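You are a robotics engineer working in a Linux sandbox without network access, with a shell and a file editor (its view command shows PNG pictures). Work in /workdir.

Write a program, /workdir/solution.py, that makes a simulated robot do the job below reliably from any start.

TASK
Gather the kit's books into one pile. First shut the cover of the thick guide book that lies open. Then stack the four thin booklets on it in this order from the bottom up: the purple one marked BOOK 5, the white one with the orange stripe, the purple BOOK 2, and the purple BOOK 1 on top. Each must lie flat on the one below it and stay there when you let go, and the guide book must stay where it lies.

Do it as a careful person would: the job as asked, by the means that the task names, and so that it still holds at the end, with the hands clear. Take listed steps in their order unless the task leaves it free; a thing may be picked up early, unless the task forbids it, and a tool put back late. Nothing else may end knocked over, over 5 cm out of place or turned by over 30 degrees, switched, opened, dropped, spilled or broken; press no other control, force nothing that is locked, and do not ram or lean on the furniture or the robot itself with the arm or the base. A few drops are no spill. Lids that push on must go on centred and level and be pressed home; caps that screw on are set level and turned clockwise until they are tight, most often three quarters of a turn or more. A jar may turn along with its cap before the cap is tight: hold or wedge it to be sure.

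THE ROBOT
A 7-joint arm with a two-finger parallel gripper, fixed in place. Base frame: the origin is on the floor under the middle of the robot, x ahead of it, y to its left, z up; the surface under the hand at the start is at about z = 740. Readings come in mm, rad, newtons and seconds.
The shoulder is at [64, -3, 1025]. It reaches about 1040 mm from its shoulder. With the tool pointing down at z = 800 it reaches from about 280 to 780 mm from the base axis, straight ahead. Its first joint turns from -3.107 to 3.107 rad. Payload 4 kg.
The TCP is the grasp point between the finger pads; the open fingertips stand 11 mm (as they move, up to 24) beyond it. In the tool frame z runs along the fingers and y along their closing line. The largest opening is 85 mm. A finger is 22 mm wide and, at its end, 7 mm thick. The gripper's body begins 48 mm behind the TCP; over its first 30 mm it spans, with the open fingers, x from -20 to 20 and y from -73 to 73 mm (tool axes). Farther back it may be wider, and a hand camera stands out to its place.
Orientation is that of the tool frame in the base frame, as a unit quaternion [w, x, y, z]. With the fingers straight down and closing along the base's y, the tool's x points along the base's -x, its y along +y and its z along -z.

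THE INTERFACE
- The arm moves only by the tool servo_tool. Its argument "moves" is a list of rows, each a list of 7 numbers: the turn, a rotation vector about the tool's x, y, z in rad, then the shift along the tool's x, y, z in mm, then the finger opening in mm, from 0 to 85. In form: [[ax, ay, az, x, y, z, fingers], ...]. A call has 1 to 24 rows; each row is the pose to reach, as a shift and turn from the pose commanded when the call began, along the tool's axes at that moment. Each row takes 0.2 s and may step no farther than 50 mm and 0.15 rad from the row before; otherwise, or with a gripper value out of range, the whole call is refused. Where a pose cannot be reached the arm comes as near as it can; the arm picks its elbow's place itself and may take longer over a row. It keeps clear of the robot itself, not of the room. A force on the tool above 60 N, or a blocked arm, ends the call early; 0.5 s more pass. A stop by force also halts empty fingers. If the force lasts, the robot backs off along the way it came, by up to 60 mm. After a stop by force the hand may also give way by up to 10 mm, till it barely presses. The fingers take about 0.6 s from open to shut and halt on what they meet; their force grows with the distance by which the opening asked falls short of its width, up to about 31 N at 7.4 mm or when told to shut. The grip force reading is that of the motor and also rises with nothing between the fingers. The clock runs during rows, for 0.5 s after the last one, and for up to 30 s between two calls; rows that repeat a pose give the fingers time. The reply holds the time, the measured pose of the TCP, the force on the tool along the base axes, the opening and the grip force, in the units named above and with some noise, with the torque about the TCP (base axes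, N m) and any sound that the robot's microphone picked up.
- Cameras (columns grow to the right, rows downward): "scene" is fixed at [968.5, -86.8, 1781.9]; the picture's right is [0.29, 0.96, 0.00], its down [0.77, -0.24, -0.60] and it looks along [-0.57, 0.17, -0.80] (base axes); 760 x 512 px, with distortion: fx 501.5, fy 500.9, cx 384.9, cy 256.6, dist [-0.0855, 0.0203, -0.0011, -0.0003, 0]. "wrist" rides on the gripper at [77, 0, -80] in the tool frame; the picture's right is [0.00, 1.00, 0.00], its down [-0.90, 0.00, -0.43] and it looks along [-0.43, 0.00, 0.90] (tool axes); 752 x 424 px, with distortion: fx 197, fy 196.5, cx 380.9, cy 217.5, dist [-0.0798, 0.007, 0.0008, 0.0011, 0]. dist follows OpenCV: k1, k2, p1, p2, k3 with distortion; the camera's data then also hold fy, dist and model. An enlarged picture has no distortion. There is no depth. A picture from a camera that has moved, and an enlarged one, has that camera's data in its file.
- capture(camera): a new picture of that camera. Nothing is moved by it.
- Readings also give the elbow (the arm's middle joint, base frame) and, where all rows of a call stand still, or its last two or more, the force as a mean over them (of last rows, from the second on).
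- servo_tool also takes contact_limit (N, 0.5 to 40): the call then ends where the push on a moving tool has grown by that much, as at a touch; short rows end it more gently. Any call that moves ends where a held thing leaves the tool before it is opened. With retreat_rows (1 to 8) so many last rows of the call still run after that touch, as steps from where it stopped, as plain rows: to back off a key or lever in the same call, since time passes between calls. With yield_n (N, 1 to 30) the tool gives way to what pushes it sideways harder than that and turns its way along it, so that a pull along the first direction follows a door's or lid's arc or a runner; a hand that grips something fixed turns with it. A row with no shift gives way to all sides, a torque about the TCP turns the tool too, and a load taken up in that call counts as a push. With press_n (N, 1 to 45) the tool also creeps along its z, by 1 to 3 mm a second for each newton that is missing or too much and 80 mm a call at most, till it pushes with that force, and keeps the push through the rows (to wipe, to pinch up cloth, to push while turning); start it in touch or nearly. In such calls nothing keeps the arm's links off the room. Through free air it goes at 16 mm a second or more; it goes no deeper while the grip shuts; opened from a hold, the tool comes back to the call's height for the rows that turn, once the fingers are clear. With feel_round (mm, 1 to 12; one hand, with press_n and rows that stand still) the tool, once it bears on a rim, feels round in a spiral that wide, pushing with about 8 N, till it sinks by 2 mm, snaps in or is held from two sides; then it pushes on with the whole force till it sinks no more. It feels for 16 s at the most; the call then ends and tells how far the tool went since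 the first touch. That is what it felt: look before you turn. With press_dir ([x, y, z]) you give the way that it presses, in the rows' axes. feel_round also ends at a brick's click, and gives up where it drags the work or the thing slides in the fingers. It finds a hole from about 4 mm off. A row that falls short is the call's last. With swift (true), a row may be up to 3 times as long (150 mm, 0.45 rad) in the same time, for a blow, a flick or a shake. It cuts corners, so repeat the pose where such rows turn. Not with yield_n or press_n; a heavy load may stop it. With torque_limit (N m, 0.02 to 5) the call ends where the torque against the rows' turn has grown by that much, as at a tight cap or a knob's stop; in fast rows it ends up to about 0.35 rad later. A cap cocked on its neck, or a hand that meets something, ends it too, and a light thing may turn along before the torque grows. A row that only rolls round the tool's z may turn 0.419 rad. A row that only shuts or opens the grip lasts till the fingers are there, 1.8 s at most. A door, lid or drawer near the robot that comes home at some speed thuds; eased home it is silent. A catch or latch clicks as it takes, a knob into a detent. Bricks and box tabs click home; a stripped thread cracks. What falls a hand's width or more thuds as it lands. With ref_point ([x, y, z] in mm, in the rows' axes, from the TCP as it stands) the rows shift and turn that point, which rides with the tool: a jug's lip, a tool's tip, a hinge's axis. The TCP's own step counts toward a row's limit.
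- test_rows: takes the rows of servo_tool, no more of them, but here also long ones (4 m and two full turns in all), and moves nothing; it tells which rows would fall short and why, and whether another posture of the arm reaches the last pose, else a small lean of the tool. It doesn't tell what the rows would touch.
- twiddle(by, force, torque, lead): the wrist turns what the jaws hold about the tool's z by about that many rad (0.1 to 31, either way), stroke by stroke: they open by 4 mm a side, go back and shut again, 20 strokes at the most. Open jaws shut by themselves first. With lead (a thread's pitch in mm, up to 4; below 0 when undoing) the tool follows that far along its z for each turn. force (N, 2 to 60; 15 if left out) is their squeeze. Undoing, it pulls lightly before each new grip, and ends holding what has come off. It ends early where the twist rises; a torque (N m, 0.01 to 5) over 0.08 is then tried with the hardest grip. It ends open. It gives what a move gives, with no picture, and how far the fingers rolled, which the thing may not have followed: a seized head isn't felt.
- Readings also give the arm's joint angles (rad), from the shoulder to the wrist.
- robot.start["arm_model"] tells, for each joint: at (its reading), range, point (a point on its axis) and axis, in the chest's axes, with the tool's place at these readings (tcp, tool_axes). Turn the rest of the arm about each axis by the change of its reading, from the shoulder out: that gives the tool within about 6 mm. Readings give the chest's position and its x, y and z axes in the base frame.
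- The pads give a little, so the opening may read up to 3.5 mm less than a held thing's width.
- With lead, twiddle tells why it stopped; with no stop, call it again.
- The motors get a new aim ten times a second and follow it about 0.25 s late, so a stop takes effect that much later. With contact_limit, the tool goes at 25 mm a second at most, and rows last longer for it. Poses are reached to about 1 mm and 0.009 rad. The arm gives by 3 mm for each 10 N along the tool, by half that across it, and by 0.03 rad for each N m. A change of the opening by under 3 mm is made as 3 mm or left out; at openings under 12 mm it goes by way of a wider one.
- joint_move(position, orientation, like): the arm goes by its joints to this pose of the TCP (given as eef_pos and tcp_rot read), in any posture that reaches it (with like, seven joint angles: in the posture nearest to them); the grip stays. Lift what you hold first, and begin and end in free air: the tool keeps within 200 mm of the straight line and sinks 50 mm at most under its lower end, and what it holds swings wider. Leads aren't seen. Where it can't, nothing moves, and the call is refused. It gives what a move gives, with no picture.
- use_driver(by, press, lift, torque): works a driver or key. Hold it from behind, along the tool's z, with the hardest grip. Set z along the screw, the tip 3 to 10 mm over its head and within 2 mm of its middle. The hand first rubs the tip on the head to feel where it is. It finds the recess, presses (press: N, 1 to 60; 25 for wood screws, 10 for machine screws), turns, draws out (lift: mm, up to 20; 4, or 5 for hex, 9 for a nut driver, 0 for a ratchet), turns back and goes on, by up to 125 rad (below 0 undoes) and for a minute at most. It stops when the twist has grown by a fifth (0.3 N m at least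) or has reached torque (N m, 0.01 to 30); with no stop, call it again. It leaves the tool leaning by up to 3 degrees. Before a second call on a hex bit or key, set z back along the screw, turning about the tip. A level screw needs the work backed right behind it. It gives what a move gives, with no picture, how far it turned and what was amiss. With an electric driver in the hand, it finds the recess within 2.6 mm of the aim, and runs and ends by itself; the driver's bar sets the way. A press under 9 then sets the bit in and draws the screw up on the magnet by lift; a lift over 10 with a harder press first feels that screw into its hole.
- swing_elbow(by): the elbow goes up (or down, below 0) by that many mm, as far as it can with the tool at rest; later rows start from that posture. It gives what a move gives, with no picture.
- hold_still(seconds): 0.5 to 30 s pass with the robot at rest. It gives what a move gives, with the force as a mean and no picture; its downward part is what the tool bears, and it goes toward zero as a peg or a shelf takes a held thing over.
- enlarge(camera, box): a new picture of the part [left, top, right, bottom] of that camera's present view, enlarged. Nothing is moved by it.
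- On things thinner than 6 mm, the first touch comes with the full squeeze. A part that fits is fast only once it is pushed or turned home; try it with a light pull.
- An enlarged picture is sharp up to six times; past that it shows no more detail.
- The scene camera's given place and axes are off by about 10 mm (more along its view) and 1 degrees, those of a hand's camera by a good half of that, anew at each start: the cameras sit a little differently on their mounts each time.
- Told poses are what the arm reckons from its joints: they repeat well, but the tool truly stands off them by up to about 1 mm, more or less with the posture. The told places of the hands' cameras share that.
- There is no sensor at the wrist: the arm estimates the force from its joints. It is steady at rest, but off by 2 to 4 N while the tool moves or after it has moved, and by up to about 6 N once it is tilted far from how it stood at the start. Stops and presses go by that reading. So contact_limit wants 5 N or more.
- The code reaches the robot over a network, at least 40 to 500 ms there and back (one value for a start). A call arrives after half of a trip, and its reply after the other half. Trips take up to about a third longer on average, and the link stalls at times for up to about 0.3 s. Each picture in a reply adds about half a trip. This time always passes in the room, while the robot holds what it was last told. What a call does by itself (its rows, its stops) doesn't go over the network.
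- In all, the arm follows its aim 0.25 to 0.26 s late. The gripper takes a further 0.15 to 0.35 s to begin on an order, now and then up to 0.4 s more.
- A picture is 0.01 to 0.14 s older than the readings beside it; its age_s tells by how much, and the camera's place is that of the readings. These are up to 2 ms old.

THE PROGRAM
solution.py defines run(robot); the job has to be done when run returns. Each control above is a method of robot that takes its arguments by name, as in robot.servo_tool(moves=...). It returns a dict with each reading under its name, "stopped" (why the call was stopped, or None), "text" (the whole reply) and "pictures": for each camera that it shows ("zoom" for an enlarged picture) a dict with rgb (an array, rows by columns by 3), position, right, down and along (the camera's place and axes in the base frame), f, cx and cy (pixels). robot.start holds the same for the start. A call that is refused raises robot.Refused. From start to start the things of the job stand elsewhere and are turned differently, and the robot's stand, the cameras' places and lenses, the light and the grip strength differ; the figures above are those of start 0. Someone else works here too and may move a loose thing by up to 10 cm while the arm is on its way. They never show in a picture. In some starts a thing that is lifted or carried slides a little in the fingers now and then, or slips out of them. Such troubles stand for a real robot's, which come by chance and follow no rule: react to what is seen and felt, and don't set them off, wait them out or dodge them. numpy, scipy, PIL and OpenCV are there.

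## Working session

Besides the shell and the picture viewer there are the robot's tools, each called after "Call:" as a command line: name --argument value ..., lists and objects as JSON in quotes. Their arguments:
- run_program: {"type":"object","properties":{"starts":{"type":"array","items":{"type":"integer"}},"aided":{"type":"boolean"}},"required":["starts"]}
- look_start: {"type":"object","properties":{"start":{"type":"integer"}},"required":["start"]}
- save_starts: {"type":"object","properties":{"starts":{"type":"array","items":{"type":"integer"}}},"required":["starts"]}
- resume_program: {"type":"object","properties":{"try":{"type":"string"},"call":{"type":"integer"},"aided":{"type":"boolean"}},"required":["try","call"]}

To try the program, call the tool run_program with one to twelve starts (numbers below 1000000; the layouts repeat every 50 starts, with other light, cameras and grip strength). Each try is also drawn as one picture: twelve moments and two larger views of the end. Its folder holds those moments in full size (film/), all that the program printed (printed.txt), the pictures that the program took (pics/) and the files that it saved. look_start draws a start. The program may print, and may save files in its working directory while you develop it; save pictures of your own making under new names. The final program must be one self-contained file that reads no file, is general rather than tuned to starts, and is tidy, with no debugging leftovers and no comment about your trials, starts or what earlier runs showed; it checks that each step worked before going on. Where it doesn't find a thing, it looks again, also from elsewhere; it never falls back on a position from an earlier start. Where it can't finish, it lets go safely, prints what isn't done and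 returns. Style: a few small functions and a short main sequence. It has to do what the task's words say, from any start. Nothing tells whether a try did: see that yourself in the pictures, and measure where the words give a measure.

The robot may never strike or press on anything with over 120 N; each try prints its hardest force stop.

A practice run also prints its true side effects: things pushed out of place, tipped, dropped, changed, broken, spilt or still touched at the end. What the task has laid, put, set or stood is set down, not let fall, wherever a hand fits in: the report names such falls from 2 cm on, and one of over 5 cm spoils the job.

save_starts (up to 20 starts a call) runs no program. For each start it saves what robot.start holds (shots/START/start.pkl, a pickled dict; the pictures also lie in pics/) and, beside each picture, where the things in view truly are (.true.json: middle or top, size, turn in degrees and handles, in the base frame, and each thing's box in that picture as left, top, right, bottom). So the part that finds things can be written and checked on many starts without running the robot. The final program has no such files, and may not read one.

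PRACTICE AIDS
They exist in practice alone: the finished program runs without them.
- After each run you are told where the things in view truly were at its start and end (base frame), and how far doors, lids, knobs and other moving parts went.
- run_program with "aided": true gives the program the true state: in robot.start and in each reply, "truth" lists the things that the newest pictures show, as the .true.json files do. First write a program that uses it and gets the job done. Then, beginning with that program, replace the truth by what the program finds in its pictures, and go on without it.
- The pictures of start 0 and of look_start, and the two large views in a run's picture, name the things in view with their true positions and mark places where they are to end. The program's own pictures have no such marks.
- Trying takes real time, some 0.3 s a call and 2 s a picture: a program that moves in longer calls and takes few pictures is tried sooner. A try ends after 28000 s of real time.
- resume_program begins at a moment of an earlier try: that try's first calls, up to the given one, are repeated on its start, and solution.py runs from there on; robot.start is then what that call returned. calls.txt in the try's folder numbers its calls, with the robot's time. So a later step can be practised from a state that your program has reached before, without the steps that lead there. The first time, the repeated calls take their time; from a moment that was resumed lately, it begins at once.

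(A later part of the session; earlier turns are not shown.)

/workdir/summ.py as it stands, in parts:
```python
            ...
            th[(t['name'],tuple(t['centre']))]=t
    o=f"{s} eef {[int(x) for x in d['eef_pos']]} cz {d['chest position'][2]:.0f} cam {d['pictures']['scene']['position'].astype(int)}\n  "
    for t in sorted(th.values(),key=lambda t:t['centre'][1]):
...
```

View /workdir/my/m1.png

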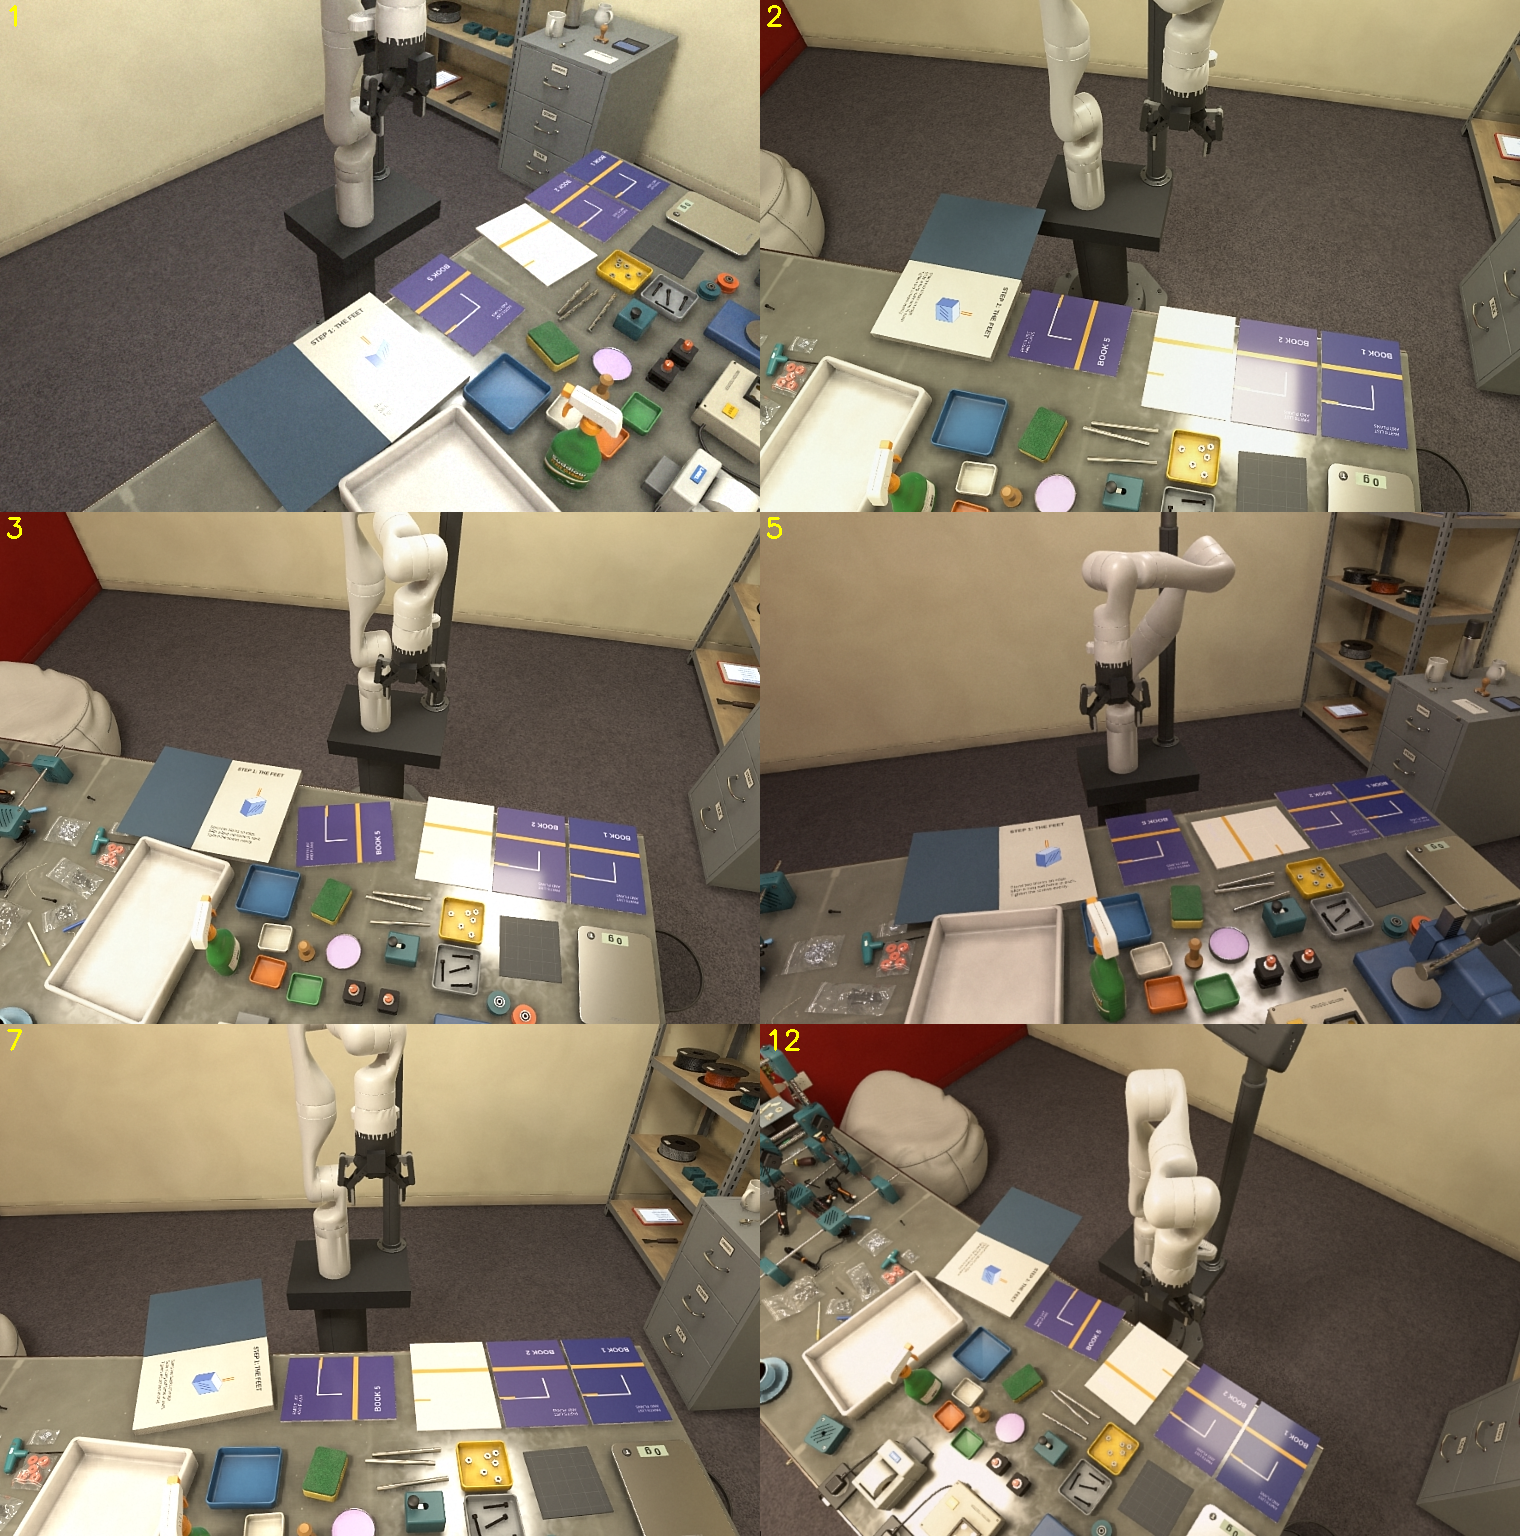

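View /workdir/my/m2.png

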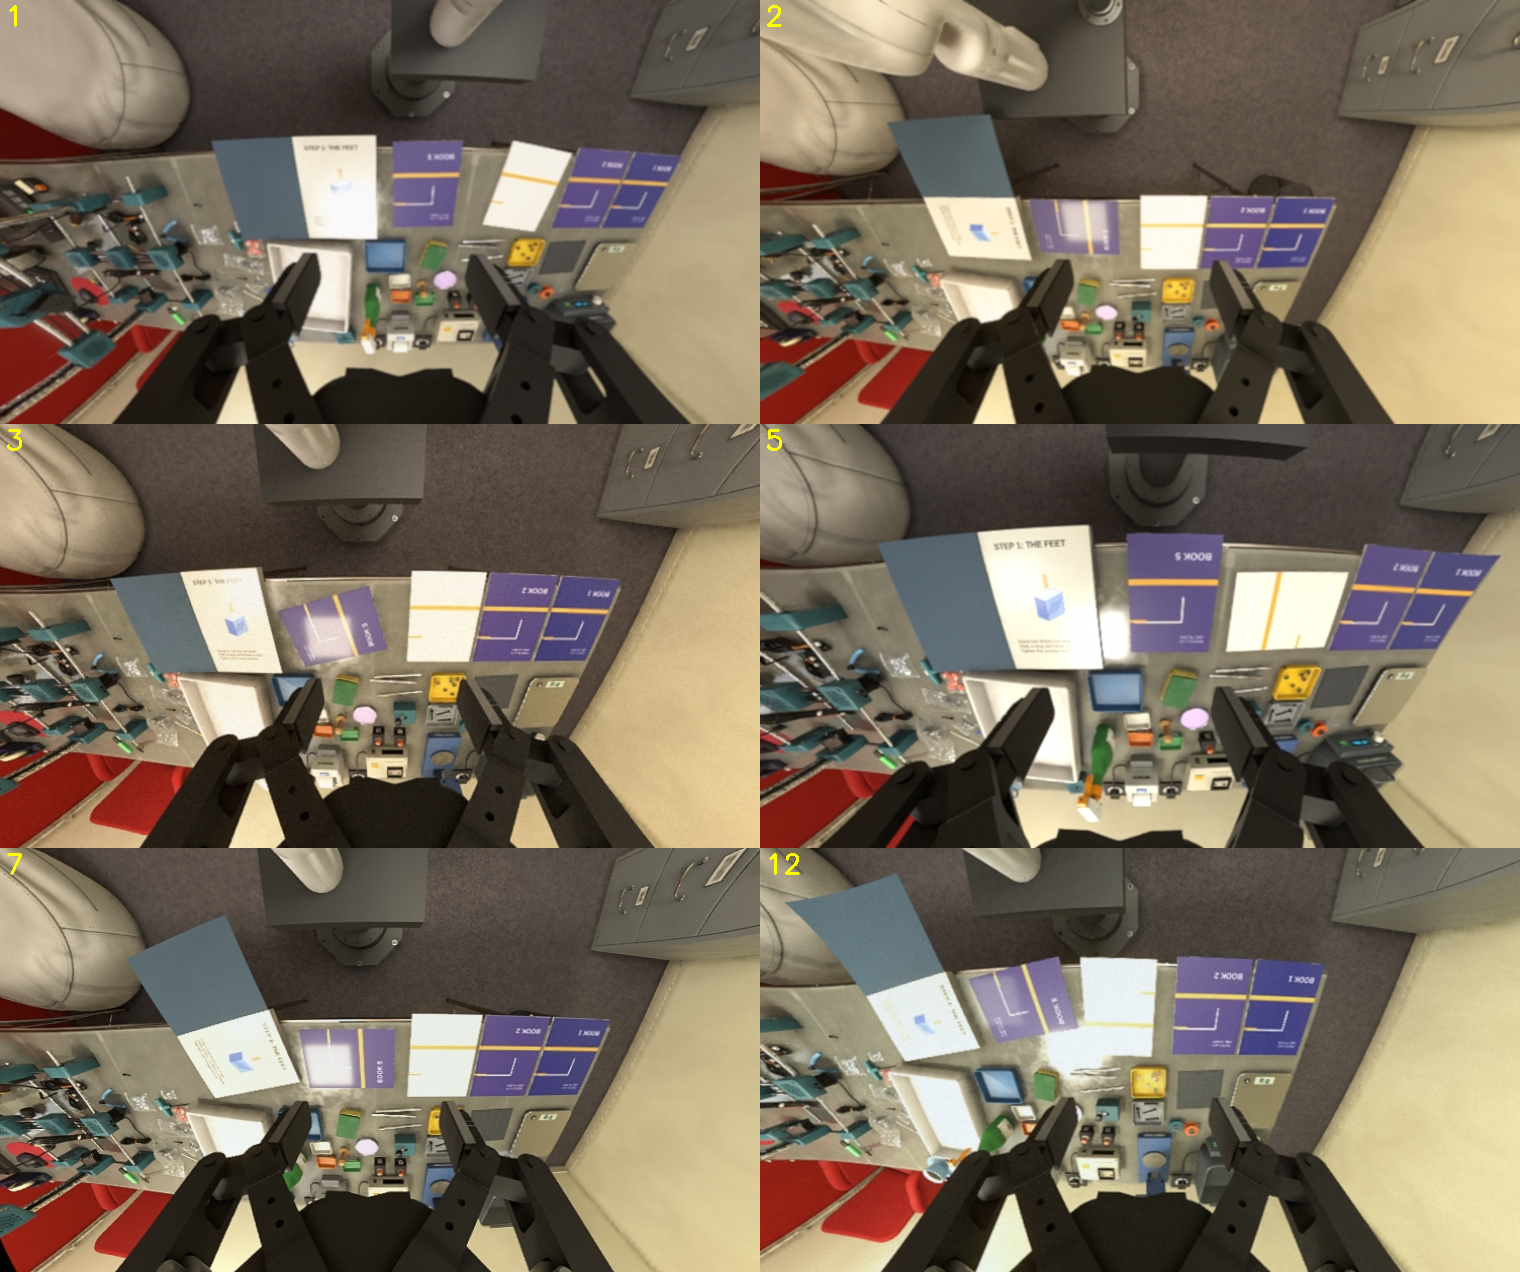

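View /workdir/my/m3.png

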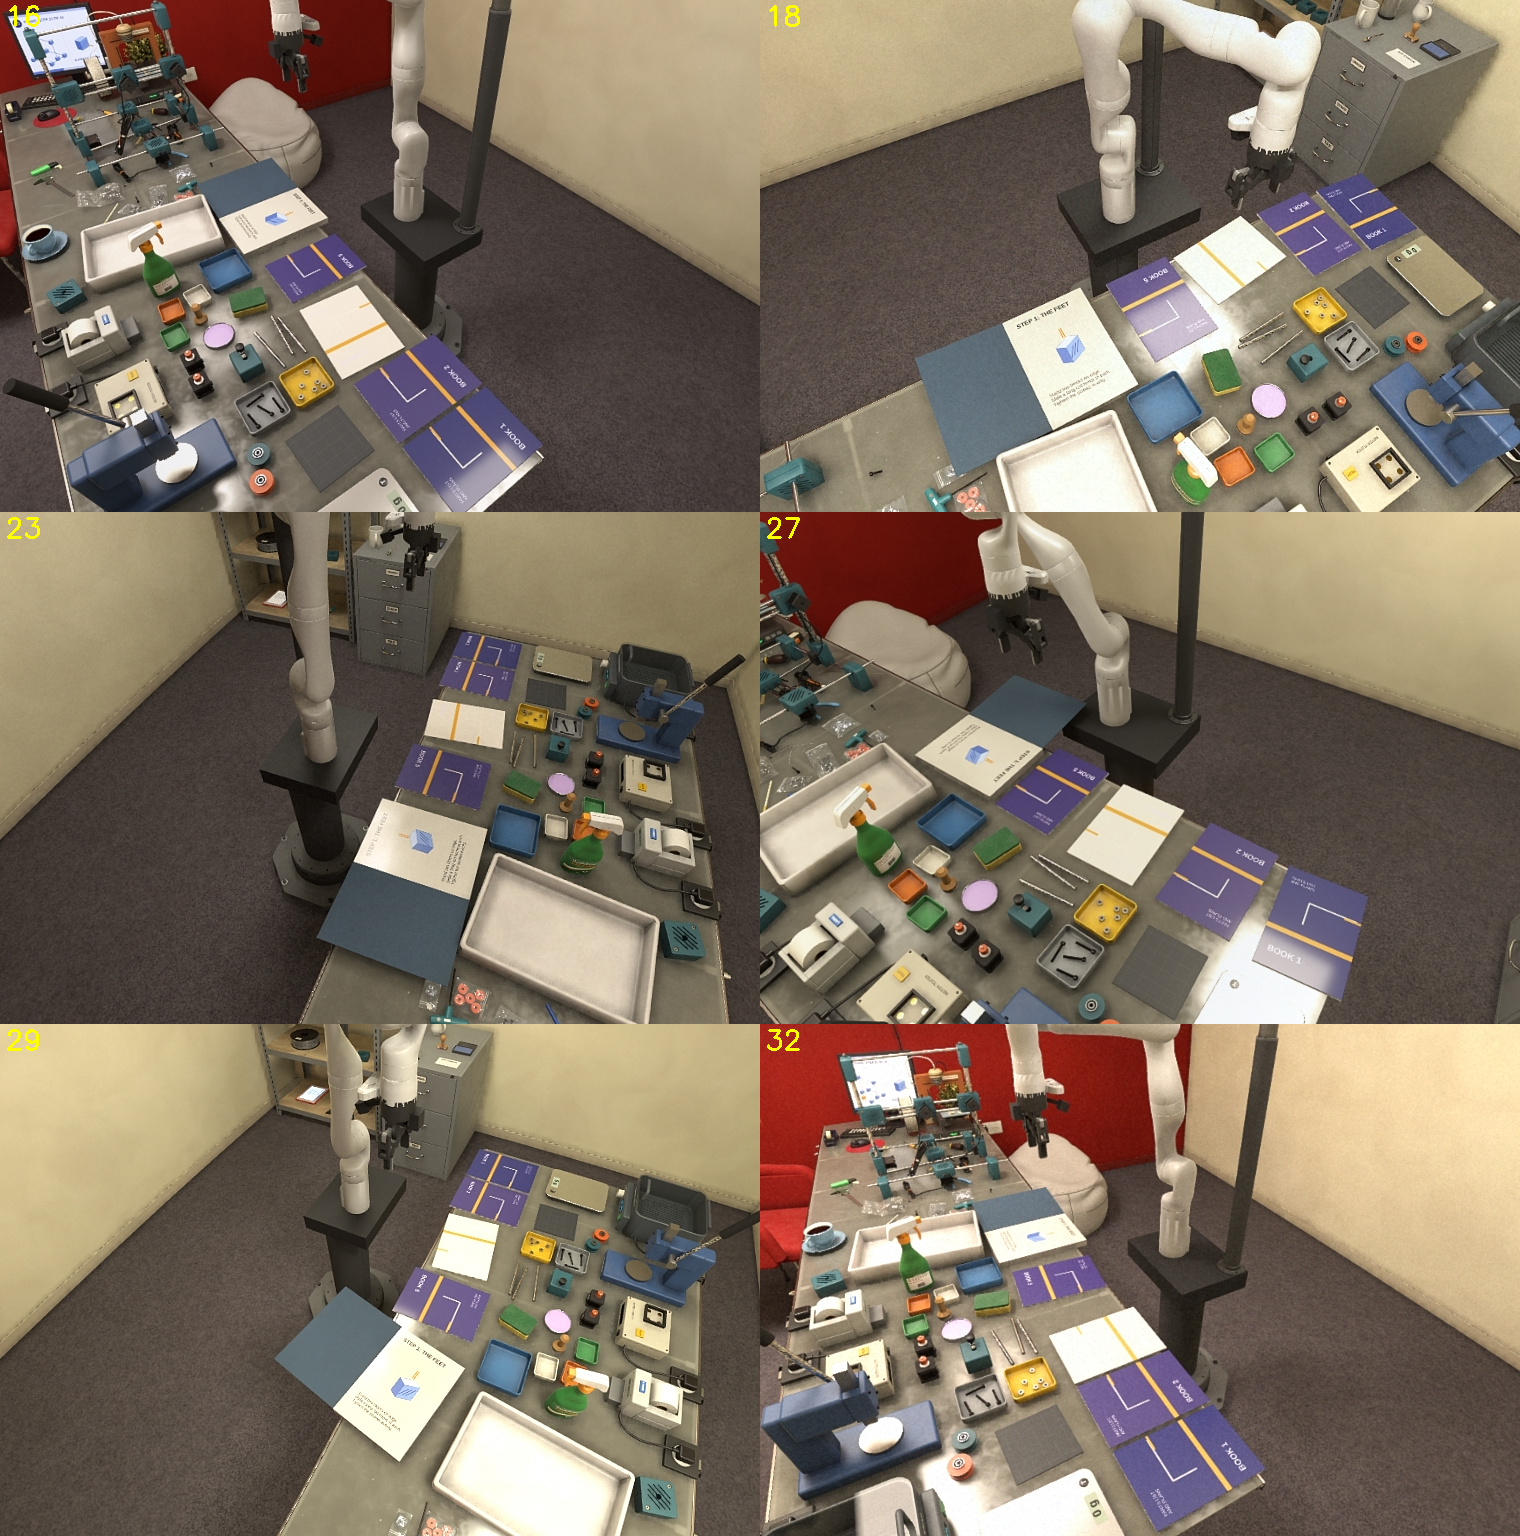

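```bash
cd /workdir; cat > lib.py <<'E'
import pickle,json,numpy as np,cv2
def load(s): return pickle.load(open(f'/workdir/shots/{s}/start.pkl','rb'))
def truth(s):
    th={}
    for c in ('scene','wrist'):
        for t in json.load(open(f'/workdir/shots/{s}/pics/000_{c}.true.json'))['things']:
            th[(t['name'],tuple(t['centre']))]=t
    return list(th.values())
def project(p,P):
    d=np.asarray(P,float)-p['position']
    z=d@np.asarray(p['along']); x=d@np.asarray(p['right'])/z; y=d@np.asarray(p['down'])/z
    k1,k2,p1,p2,k3=p.get('dist',np.zeros(5)); r=x*x+y*y; g=1+k1*r+k2*r*r+k3*r**3
    u=x*g+2*p1*x*y+p2*(r+2*x*x); v=y*g+p1*(r+2*y*y)+2*p2*x*y
    return np.stack([u*p['f']+p['cx'],v*p.get('fy',p['f'])+p['cy']],-1),z
def top(p,z,x0,x1,y0,y1,s=1.0):
    X,Y=np.meshgrid(np.arange(x0,x1,s),np.arange(y0,y1,s),indexing='ij')
    uv,d=project(p,np.stack([X,Y,X*0+z],-1)); uv[d<=0]=-100
    return cv2.remap(p['rgb'],uv[...,0].astype('f4'),uv[...,1].astype('f4'),cv2.INTER_CUBIC)
def grid(im,x0,y0,s,step=100):
    im=np.ascontiguousarray(im); h,w=im.shape[:2]; o=im.copy()
    for x in range(int(np.ceil(x0/step)*step),int(x0+h*s),step):
        r=int((x-x0)/s); cv2.line(o,(0,r),(w,r),(0,255,0),1); cv2.putText(im,str(x),(0,r-2),0,.4,(255,255,0));cv2.putText(o,str(x),(0,r-2),0,.4,(255,255,0))
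    for y in range(int(np.ceil(y0/step)*step),int(y0+w*s),step):
        c=int((y-y0)/s); cv2.line(o,(c,0),(c,h),(0,255,0),1); cv2.putText(im,str(y),(c+2,10),0,.4,(255,255,0));cv2.putText(o,str(y),(c+2,10),0,.4,(255,255,0))
    return cv2.addWeighted(im,.65,o,.35,0)
def save(n,im): cv2.imwrite(n,np.ascontiguousarray(im[:,:,::-1]))
E
python3 -c "
from lib import *
ims=[grid(top(load(s)['pictures'][c],740,-200,800,-700,900,1.1),-200,-700,1.1) for s,c in ((3,'wrist'),(3,'scene'))]
save('my/t.png',np.vstack(ims))
for s in range(0,40,3):
  p=load(s)['pictures']['wrist']; d=load(s); print(s,p['rgb'].shape,p['f'],p['dist'],np.round(p['position']-d['eef_pos'],1),p['along'],load(s)['pictures']['scene']['rgb'].shape,load(s)['pictures']['scene']['f'],d['joint angles'])
"
```

```text
0 (424, 752, 3) 197.0 [-0.0798  0.007   0.0008  0.0011  0.    ] [-77.4   0.   80.5] [ 0.4309 -0.0013 -0.9024] (512, 760, 3) 501.5 [0.977, 0.262, 0.014, 1.363, -0.003, 1.515, 2.178]
3 (424, 752, 3) 197.0 [-0.0798  0.007   0.0008  0.0011  0.    ] [-77.4   0.4  80.7] [ 4.320e-01 -6.000e-04 -9.018e-01] (512, 760, 3) 505.2 [0.353, 0.019, -0.101, 1.513, 0.003, 1.609, 2.684]
6 (424, 752, 3) 197.0 [-0.0798  0.007   0.0008  0.0011  0.    ] [-77.2   0.   80.8] [ 4.322e-01 -3.000e-04 -9.018e-01] (512, 760, 3) 467.4 [-0.213, 0.218, 0.36, 1.251, -0.077, 1.686, -2.585]
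9 (424, 752, 3) 197.0 [-0.0798  0.007   0.0008  0.0011  0.    ] [-76.5  -0.7  81.1] [ 0.4297 -0.0018 -0.903 ] (512, 760, 3) 492.0 [-0.339, 0.038, 0.459, 1.379, -0.016, 1.728, -2.347]
12 (424, 752, 3) 197.0 [-0.0798  0.007   0.0008  0.0011  0.    ] [-77.2   0.1  81.1] [ 4.291e-01  8.000e-04 -9.032e-01] (512, 760, 3) 446.1 [0.663, 0.244, -0.04, 1.171, 0.01, 1.724, 2.442]
15 (424, 752, 3) 197.0 [-0.0798  0.007   0.0008  0.0011  0.    ] [-77.3   0.1  81.2] [ 0.4302  0.0014 -0.9027] (512, 760, 3) 513.5 [-0.257, 0.225, 0.353, 1.265, -0.077, 1.665, -2.548]
18 (424, 752, 3) 197.0 [-0.0798  0.007   0.0008  0.0011  0.    ] [-76.4  -0.2  80.8] [ 4.314e-01  1.000e-04 -9.022e-01] (512, 760, 3) 507.6 [-0.473, 0.393, -1.131, 1.379, 0.354, 1.588, 2.522]
21 (424, 752, 3) 197.0 [-0.0798  0.007   0.0008  0.0011  0.    ] [-77.5   0.1  80.5] [ 4.306e-01 -8.000e-04 -9.026e-01] (512, 760, 3) 512.8 [0.086, 0.023, 0.517, 1.325, -0.01, 1.796, -2.714]
24 (424, 752, 3) 197.0 [-0.0798  0.007   0.0008  0.0011  0.    ] [-76.6  -0.3  80.9] [ 0.4296  0.0013 -0.903 ] (512, 760, 3) 535.4 [0.541, 0.241, -0.112, 1.183, 0.026, 1.719, 2.496]
27 (424, 752, 3) 197.0 [-0.0798  0.007   0.0008  0.0011  0.    ] [-76.9   0.8  81.2] [ 0.4299 -0.0039 -0.9028] (512, 760, 3) 491.4 [1.92, -0.513, 1.211, 1.587, 0.483, 1.733, 2.468]
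30 (424, 752, 3) 197.0 [-0.0798  0.007   0.0008  0.0011  0.    ] [-76.9  -0.5  80.4] [ 4.336e-01  5.000e-04 -9.011e-01] (512, 760, 3) 511.6 [-0.042, 0.005, 0.164, 1.45, -0.002, 1.682, -2.936]
33 (424, 752, 3) 197.0 [-0.0798  0.007   0.0008  0.0011  0.    ] [-77.5  -0.1  80.8] [ 4.295e-01 -1.000e-04 -9.031e-01] (512, 760, 3) 501.7 [-0.578, 0.241, 0.216, 1.206, -0.051, 1.7, -2.358]
36 (424, 752, 3) 197.0 [-0.0798  0.007   0.0008  0.0011  0.    ] [-77.2   0.1  80.9] [ 4.298e-01 -8.000e-04 -9.029e-01] (512, 760, 3) 501.3 [0.293, 0.222, -0.297, 1.127, 0.066, 1.803, 2.574]
39 (424, 752, 3) 197.0 [-0.0798  0.007   0.0008  0.0011  0.    ] [-76.4  -0.1  80.7] [ 4.308e-01 -1.000e-04 -9.024e-01] (512, 760, 3) 447.8 [-0.089, 0.225, 0.504, 1.33, -0.108, 1.614, -2.564]
```

View /workdir/my/t.png

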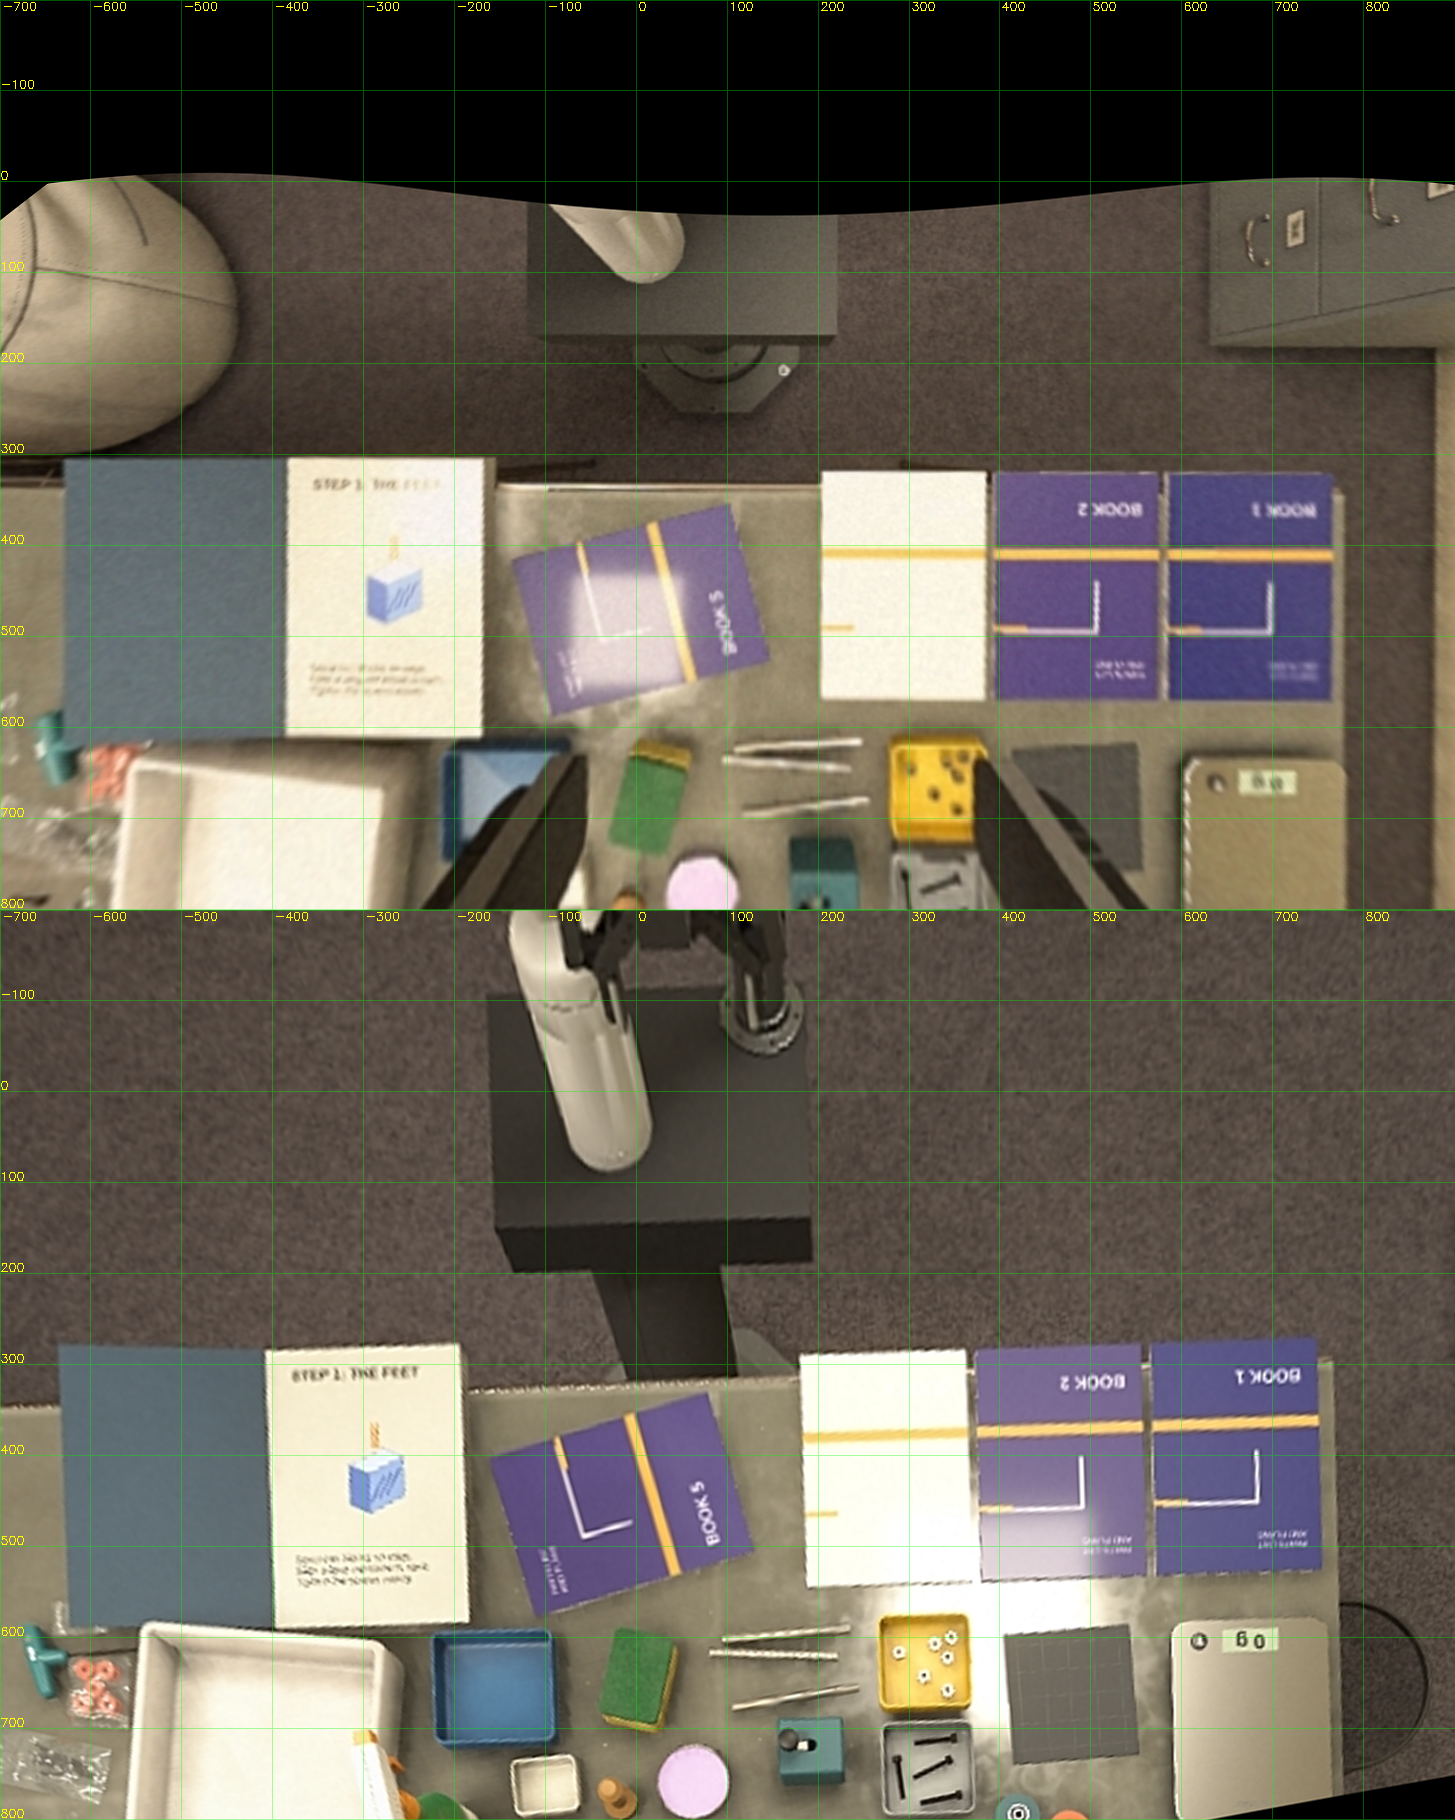

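```bash
cd /workdir; cat > base.py <<'E'
import numpy as np, cv2, pickle
from scipy.spatial.transform import Rotation as Rot
UP=np.array([0,0,1.])
def rz(a): return Rot.from_rotvec([0,0,a]).as_matrix()
def rv(v): return Rot.from_rotvec(v).as_matrix()
DOWN=np.diag([-1.,1,-1])
class Arm:
    def __init__(s,robot):
        s.robot=robot; s.take(robot.start); s.opening=85. if s.r['width']>80 else s.r['width']
    def take(s,r):
        s.r=r; s.p=np.array(r['eef_pos'],float); s.R=Rot.from_quat(r['tcp_rot'],scalar_first=True).as_matrix(); s.F=np.array(r['wrist_force']); return r
    def rows(s,way,step=40,turn=.12):
        out=[]; p,R,w=s.p,s.R,s.opening
        for q,Q,v in way:
            q=np.asarray(q,float); d=Rot.from_matrix(R.T@Q).as_rotvec()
            n=max(1,int(np.ceil(max(np.linalg.norm(q-p)/step,np.linalg.norm(d)/turn))))
            out+=[(p+(q-p)*t,R@rv(d*t),w+(v-w)*t) for t in np.arange(1,n+1)/n]
            p,R,w=q,Q,v
        return out
    def rel(s,rows): return [[*map(float,Rot.from_matrix(s.R.T@Q).as_rotvec()),*map(float,s.R.T@(q-s.p)),float(w)] for q,Q,w in rows]
    def follow(s,way,step=40,turn=.12,**kw):
        rows=s.rows(way,step,turn)
        for i in range(0,len(rows),24):
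            s.take(s.robot.servo_tool(moves=s.rel(rows[i:i+24]),**kw)); s.opening=rows[i:i+24][-1][2]
            if s.r['stopped']: break
        e=np.linalg.norm(s.p-rows[-1][0])
        print('->',np.round(s.p,1),'err %.1f'%e,'ang %.3f'%np.linalg.norm(Rot.from_matrix(s.R.T@rows[-1][1]).as_rotvec()),'F',s.F,'w',s.r['width'],s.r['grip_force'],'q',s.r['joint angles'],s.r['stopped'])
        return not s.r['stopped']
    def go(s,p=None,R=None,w=None,**kw):
        return s.follow([(s.p if p is None else p,s.R if R is None else R,s.opening if w is None else w)],**kw)
def things(arm,cam='scene'):
    r=arm.robot.capture(camera=cam)
    return r['truth']
def show(arm,cam='scene'):
    T=things(arm,cam)
    print('   TRUE',[ (t['name'][:5],t['centre'],t.get('yaw',t.get('now')),t.get('tilt')) for t in T if 'book' in t['name']])
    return T
E
cat > solution.py <<'E'
import sys; sys.path.insert(0,'/workdir')
from base import *
def run(robot):
    a=Arm(robot)
    print(robot.start['truth'])
    a.go([440,290,800],DOWN,85)
    print(a.r['text'],a.r.keys(),a.r['pictures'].keys())
    a.go([440,290,740],contact_limit=6,step=5)
    print(a.r['text'])
    print(robot.hold_still(seconds=1)['text'])
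    show(a)
    a.go(a.p+[0,-30,0],step=10,press_n=8)
    print(a.r['text'])
    show(a)
    a.go(R=rz(-.3)@a.R,turn=.05,press_n=8)
    show(a)
    a.go(R=rz(.3)@a.R,turn=.05,press_n=20)
    show(a)
    a.go(a.p+[0,0,50])
    a.go([440,290,800],DOWN,0)
    a.go([440,290,740],contact_limit=6,step=5)
    print(robot.hold_still(seconds=1)['text'])
    a.go(a.p+[-30,0,0],step=10,press_n=6)
    show(a)
    a.go(a.p+[0,0,200],w=85)
    r=robot.enlarge(camera='wrist',box=[250,100,500,300])
    print(r['text'],{k:(v if k!='rgb' else v.shape) for k,v in r['pictures']['zoom'].items()})
    r=robot.enlarge(camera='scene',box=[250,200,500,400])
    print(r['text'],{k:(v if k!='rgb' else v.shape) for k,v in r['pictures']['zoom'].items()})
    print(robot.test_rows(moves=[[0,0,0,0,800,0,85]])['text'])
E
```

```text
(no output)
```

Call:
run_program --starts '[3]' --aided true

```text
start 3: the program ran to its end; ended at 28 s after 20 calls; force stops 0; side effects: none; picture: runs/004_start3/film.png
truly, at the start (base frame, mm): guide book cover middle [450.0, -480.0, 772.0], turned to 175.0 degrees (shut 0.0, open 175.0); plan booklet middle [469.0, 0.0, 743.0], turned -165.0 degrees; assembly guide book middle [450.0, -270.0, 751.0], turned 90.0 degrees; plan booklet middle [440.0, 290.0, 743.0], turned -90.0 degrees; plan booklet middle [440.0, 480.0, 743.0], turned -90.0 degrees; plan booklet middle [440.0, 670.0, 743.0], turned -90.0 degrees
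truly, at the end (base frame, mm): guide book cover middle [450.0, -480.0, 772.0], turned to 175.0 degrees (shut 0.0, open 175.0); plan booklet middle [469.0, 0.0, 743.0], turned -165.0 degrees; assembly guide book middle [450.0, -270.0, 751.0], turned 90.0 degrees; plan booklet middle [435.0, 242.0, 743.0], turned -89.0 degrees; plan booklet middle [440.0, 480.0, 743.0], turned -90.0 degrees; plan booklet middle [440.0, 670.0, 743.0], turned -90.0 degrees; large steel nut middle [627.0, 355.0, 747.0], turned -53.0 degrees; large steel nut middle [633.0, 337.0, 747.0], turned -36.0 degrees; large steel nut middle [641.0, 298.0, 747.0], turned -76.0 degrees; short steel rod middle [616.0, 175.0, 745.0], turned -55.0 degrees; large steel nut middle [649.0, 350.0, 747.0], turned -43.0 degrees; yellow nut tray middle [655.0, 325.0, 751.0], turned -90.0 degrees; large steel nut middle [668.0, 324.0, 747.0], turned -72.0 degrees; short steel rod middle [637.0, 161.0, 745.0], turned 162.0 degrees; large steel nut middle [684.0, 349.0, 747.0], turned -38.0 degrees; short steel rod middle [685.0, 183.0, 745.0], turned -5.0 degrees
truly, parts that move: guide book cover turns from 0 (shut) to 175 (open) degrees: 175 at the start, 175 to 175 on the way, 175 at the end
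3.0], -165.0, 0), ('assem', [450.0, -270.0, 751.0], 90.0, 0), ('plan ', [462.0, 242.0, 743.0], -90.0, 0), ('plan ', [440.0, 480.0, 743.0], -90.0, 0), ('plan ', [440.0, 670.0, 743.0], -90.0, 0)]
-> [440.3 259.9 794.1] err 9.8 ang 0.008 F [-0.1 -2.1  0.7] w 85.2 0.0 q [0.494, 0.695, -0.155, 1.789, 0.162, 0.67, 2.4] stopped in row 2: the held thing left the tool; the commanded pose is now the measured one
-> [439.7 290.3 799.6] err 0.6 ang 0.006 F [-0.3 -2.2  0.9] w 0.0 22.8 q [0.552, 0.712, -0.157, 1.721, 0.164, 0.723, 2.347] None
-> [439.7 290.4 769.7] err 29.7 ang 0.002 F [-0.3 -1.9  1.3] w 0.0 22.3 q [0.553, 0.768, -0.154, 1.735, 0.183, 0.653, 2.33] stopped in row 8: the force on the tool changed by as much as was asked; the commanded pose now lies on the row's line, as far along as the tool got
time: 22.5
eef_pos: [439.6, 290.5, 769.7]
tcp_rot: [0.002, 0.0, 1.0, -0.002]
wrist_force: [-0.6, -1.7, 0.5]
mean force: [-0.37, -1.7, 0.62]
wrist_torque: [0.32, 0.0, 0.11]
width: 0.0
grip_force: 22.3
joint angles: [0.555, 0.768, -0.154, 1.735, 0.183, 0.653, 2.33]
elbow: [311.0, 149.0, 1328.0]
chest position: [-0.1, 0.1, 1024.6]
chest axes: [[1.0, 0.0, 0.0], [0.0, 1.0, 0.0], [0.0, 0.0, 1.0]]
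-> [411.5 290.5 769.4] err 1.8 ang 0.007 F [ 1.8 -1.5  4.4] w 0.0 17.9 q [0.59, 0.733, -0.152, 1.822, 0.19, 0.593, 2.279] None
   TRUE [('guide', [450.0, -480.0, 772.0], 175.0, None), ('plan ', [469.0, 0.0, 743.0], -165.0, 0), ('assem', [450.0, -270.0, 751.0], 90.0, 0), ('plan ', [435.0, 242.0, 743.0], -89.0, 0), ('plan ', [440.0, 480.0, 743.0], -90.0, 0), ('plan ', [440.0, 670.0, 743.0], -90.0, 0)]
-> [410.5 289.2 966.3] err 3.5 ang 0.010 F [ 0.3 -1.3  0.2] w 85.2 0.1 q [0.524, 0.433, -0.236, 1.587, 0.106, 1.136, 2.358] None
1.96 times; it has an f, cx and cy of its own {'position': array([ 333.8,  290.2, 1047.1]), 'right': array([-6.e-04,  1.e+00,  9.e-04]), 'down': array([9.036e-01, 2.000e-04, 4.284e-01]), 'along': array([ 0.4284,  0.0011, -0.9036]), 'f': 386.8, 'cx': 390.2, 'cy': 249.2, 'age_s': 0.11, 'rgb': (421, 752, 3)}
2.52 times; it has an f, cx and cy of its own {'position': array([1111.5,  237.6, 1886.3]), 'right': array([-0.2155,  0.9765,  0.    ]), 'down': array([ 0.7639,  0.1686, -0.623 ]), 'along': array([-0.6083, -0.1343, -0.7822]), 'f': 1274.0, 'cx': 405.4, 'cy': 143.6, 'age_s': 0.125, 'rgb': (511, 760, 3)}
would fall short: row 1 (row 1: joint 4 at its end (1 is at the shoulder); short by 493.0 mm and 0.0 rad; no clear posture reaches the last pose from here)
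```

```bash
cd /workdir; ls runs/004_start3 runs/004_start3/*/; cut -c1-330 runs/004_start3/printed.txt | head -62; cat runs/004_start3/calls.txt | cut -c1-150
```

```text
runs/004_start3:
calls.txt
film
film.png
pics
printed.txt
solution.py

runs/004_start3/film/:
00_0s.png
01_6s.png
02_6s.png
03_8s.png
04_10s.png
05_13s.png
06_13s.png
07_15s.png
08_21s.png
09_24s.png
10_24s.png
11_28s.png

runs/004_start3/pics/:
000_scene.json
000_scene.png
000_wrist.json
000_wrist.png
005_scene.json
005_scene.png
007_scene.json
007_scene.png
009_scene.json
009_scene.png
011_scene.json
011_scene.png
018_scene.json
018_scene.png
020_zoom.json
020_zoom.png
021_zoom.json
021_zoom.png
[{'name': 'guide book cover', 'centre': [450.0, -480.0, 772.0], 'handles': [[450.0, -582.0, 782.0]], 'moves': 'turns', 'axis': [1.0, 0.0, 0.0], 'pivot': [450.0, -375.0, 763.0], 'now': 175.0, 'shut_open': [0.0, 175.0]}, {'name': 'plan booklet', 'centre': [469.0, 0.0, 743.0], 'size': [180.0, 250.0, 6.0], 'yaw': -165.0, 'tilt': 0, 
-> [439.7 290.8 799.4] err 1.0 ang 0.005 F [-0.8 -0.6  0.8] w 85.2 0.1 q [0.571, 0.71, -0.126, 1.716, 0.126, 0.726, 2.379] None
time: 2.8
eef_pos: [439.7, 290.8, 799.4]
tcp_rot: [-0.001, 0.001, 1.0, -0.002]
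wrist_force: [-0.8, -0.6, 0.8]
wrist_torque: [0.01, -0.24, -0.12]
width: 85.2
grip_force: 0.1
joint angles: [0.571, 0.71, -0.126, 1.716, 0.126, 0.726, 2.379]
elbow: [294.1, 143.1, 1343.9]
joints allow a turn about the tool's z of: [6.283, -1.396]
chest position: [-0.1, 0.1, 1024.6]
chest axes: [[1.0, 0.0, 0.0], [0.0, 1.0, 0.0], [0.0, 0.0, 1.0]] dict_keys(['stopped', 'text', 'time', 'eef_pos', 'tcp_rot', 'wrist_force', 'wrist_torque', 'width', 'grip_force', 'joint angles', 'elbow', "joints allow a turn about the tool's z of", 'chest position', 'chest axes', 'truth', 'pictures']) dict_keys([])
-> [440.6 289.9 756.2] err 16.2 ang 0.004 F [ 0.7 -2.5  1.6] w 85.2 0.7 q [0.583, 0.789, -0.101, 1.74, 0.124, 0.62, 2.384] stopped in row 11: the force on the tool changed by as much as was asked; the commanded pose now lies on the row's line, as far along as the tool got
time: 5.8
eef_pos: [440.6, 289.9, 756.2]
tcp_rot: [0.0, 0.001, 1.0, 0.0]
wrist_force: [0.7, -2.5, 1.6]
wrist_torque: [0.2, 0.01, 0.0]
width: 85.2
grip_force: 0.7
joint angles: [0.583, 0.789, -0.101, 1.74, 0.124, 0.62, 2.384]
elbow: [312.0, 160.1, 1322.1]
joints allow a turn about the tool's z of: [6.283, -1.396]
chest position: [-0.1, 0.1, 1024.6]
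chest axes: [[1.0, 0.0, 0.0], [0.0, 1.0, 0.0], [0.0, 0.0, 1.0]]
stopped in row 11: the force on the tool changed by as much as was asked; the commanded pose now lies on the row's line, as far along as the tool got
time: 7.7
eef_pos: [440.5, 290.2, 756.2]
tcp_rot: [0.0, 0.001, 1.0, 0.0]
wrist_force: [0.5, -2.3, 1.3]
mean force: [0.58, -2.37, 1.4]
wrist_torque: [0.24, 0.01, -0.02]
width: 85.2
grip_force: 0.5
joint angles: [0.585, 0.789, -0.101, 1.74, 0.126, 0.62, 2.384]
elbow: [312.0, 160.1, 1322.1]
chest position: [-0.1, 0.1, 1024.6]
chest axes: [[1.0, 0.0, 0.0], [0.0, 1.0, 0.0], [0.0, 0.0, 1.0]]
   TRUE [('guide', [450.0, -480.0, 772.0], 175.0, None), ('plan ', [469.0, 0.0, 743.0], -165.0, 0), ('assem', [450.0, -270.0, 751.0], 90.0, 0), ('plan ', [461.0, 268.0, 743.0], -90.0, 0), ('plan ', [440.0, 480.0, 743.0], -90.0, 0), ('plan ', [440.0, 670.0, 743.0], -90.0, 0)]
-> [441.4 262.3 756.2] err 2.5 ang 0.006 F [-1.3  0.4  6.2] w 85.6 1.4 q [0.524, 0.768, -0.113, 1.801, 0.141, 0.578, 2.419] None
time: 9.6
eef_pos: [441.4, 262.3, 756.2]
tcp_rot: [0.001, -0.001, 1.0, 0.002]
wrist_force: [-1.3, 0.4, 6.2]
wrist_torque: [0.38, 0.03, -0.23]
width: 85.6
grip_force: 1.4
joint angles: [0.524, 0.768, -0.113, 1.801, 0.141, 0.578, 2.419]
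elbow: [314.9, 140.9, 1327.9]
joints allow a turn about the tool's z of: [6.283, -1.396]
chest position: [-0.2, 0.1, 1024.6]
chest axes: [[1.0, 0.0, 0.0001], [0.0, 1.0, 0.0], [-0.0001, 0.0, 1.0]]
   TRUE [('guide', [450.0, -480.0, 772.0], 175.0, None), ('plan ', [469.0, 0.0, 743.0], -165.0, 0), ('assem', [450.0, -270.0, 751.0], 90.0, 0), ('plan ', [462.0, 242.0, 743.0], -90.0, 0), ('plan ', [440.0, 480.0, 743.0], -90.0, 0), ('plan ', [440.0, 670.0, 743.0], -90.0, 0)]
-> [441.6 260.5 755.9] err 1.8 ang 0.009 F [-0.2 -2.1  8.8] w 86.0 2.0 q [0.567, 0.764, -0.044, 1.803, 0.056, 0.574, 2.206] None
   TRUE [('guide', [450.0, -480.0, 772.0], 175.0, None), ('plan ', [469.0, 0.0, 743.0], -165.0, 0), ('assem', [450.0, -270.0, 751.0], 90.0, 0), ('plan ', [462.0, 242.0, 743.0], -90.0, 0), ('plan ', [440.0, 480.0, 743.0], -90.0, 0), ('plan ', [440.0, 670.0, 743.0], -90.0, 0)]
-> [440.5 261.4 753.8] err 2.5 ang 0.019 F [-4.2 -1.5 18.9] w 88.0 3.1 q [0.518, 0.773, -0.124, 1.803, 0.162, 0.572, 2.389] None
   TRUE [('guide', [450.0, -480.0, 772.0], 175.0, None), ('plan ', [469.0, 0.0, 743.0], -165.0, 0), ('assem', [450.0, -270.0, 751.0], 90.0, 0), ('plan ', [462.0, 242.0, 743.0], -90.0, 0), ('plan ', [440.0, 480.0, 743.0], -90.0, 0), ('plan ', [440.0, 670.0, 743.0], -90.0, 0)]
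-> [440.3 259.9 794.1] err 9.8 ang 0.008 F [-0.1 -2.1  0.7] w 85.2 0.0 q [0.494, 0.695, -0.155, 1.789, 0.162, 0.67, 2.4] stopped in row 2: the held thing left the tool; the commanded pose is now the measured one
-> [439.7 290.3 799.6] err 0.6 ang 0.006 F [-0.3 -2.2  0.9] w 0.0 22.8 q [0.552, 0.712, -0.157, 1.721, 0.164, 0.723, 2.347] None
-> [439.7 290.4 769.7] err 29.7 ang 0.002 F [-0.3 -1.9  1.3] w 0.0 22.3 q [0.553, 0.768, -0.154, 1.735, 0.183, 0.653, 2.33] stopped in row 8: the force on the tool changed by as much as was asked; the commanded pose now lies on the row's line, as far along as the tool got
1 2.8 s servo_tool
2 5.8 s servo_tool
3 7.7 s hold_still
4 8.0 s capture
5 9.6 s servo_tool
6 9.9 s capture
7 12.3 s servo_tool
8 12.7 s capture
9 14.9 s servo_tool
10 15.3 s capture
11 16.6 s servo_tool
12 18.1 s servo_tool
13 20.6 s servo_tool
14 22.5 s hold_still
15 23.9 s servo_tool
16 24.2 s capture
17 26.2 s servo_tool
18 26.5 s enlarge
19 27.0 s enlarge
20 27.5 s test_rows
```

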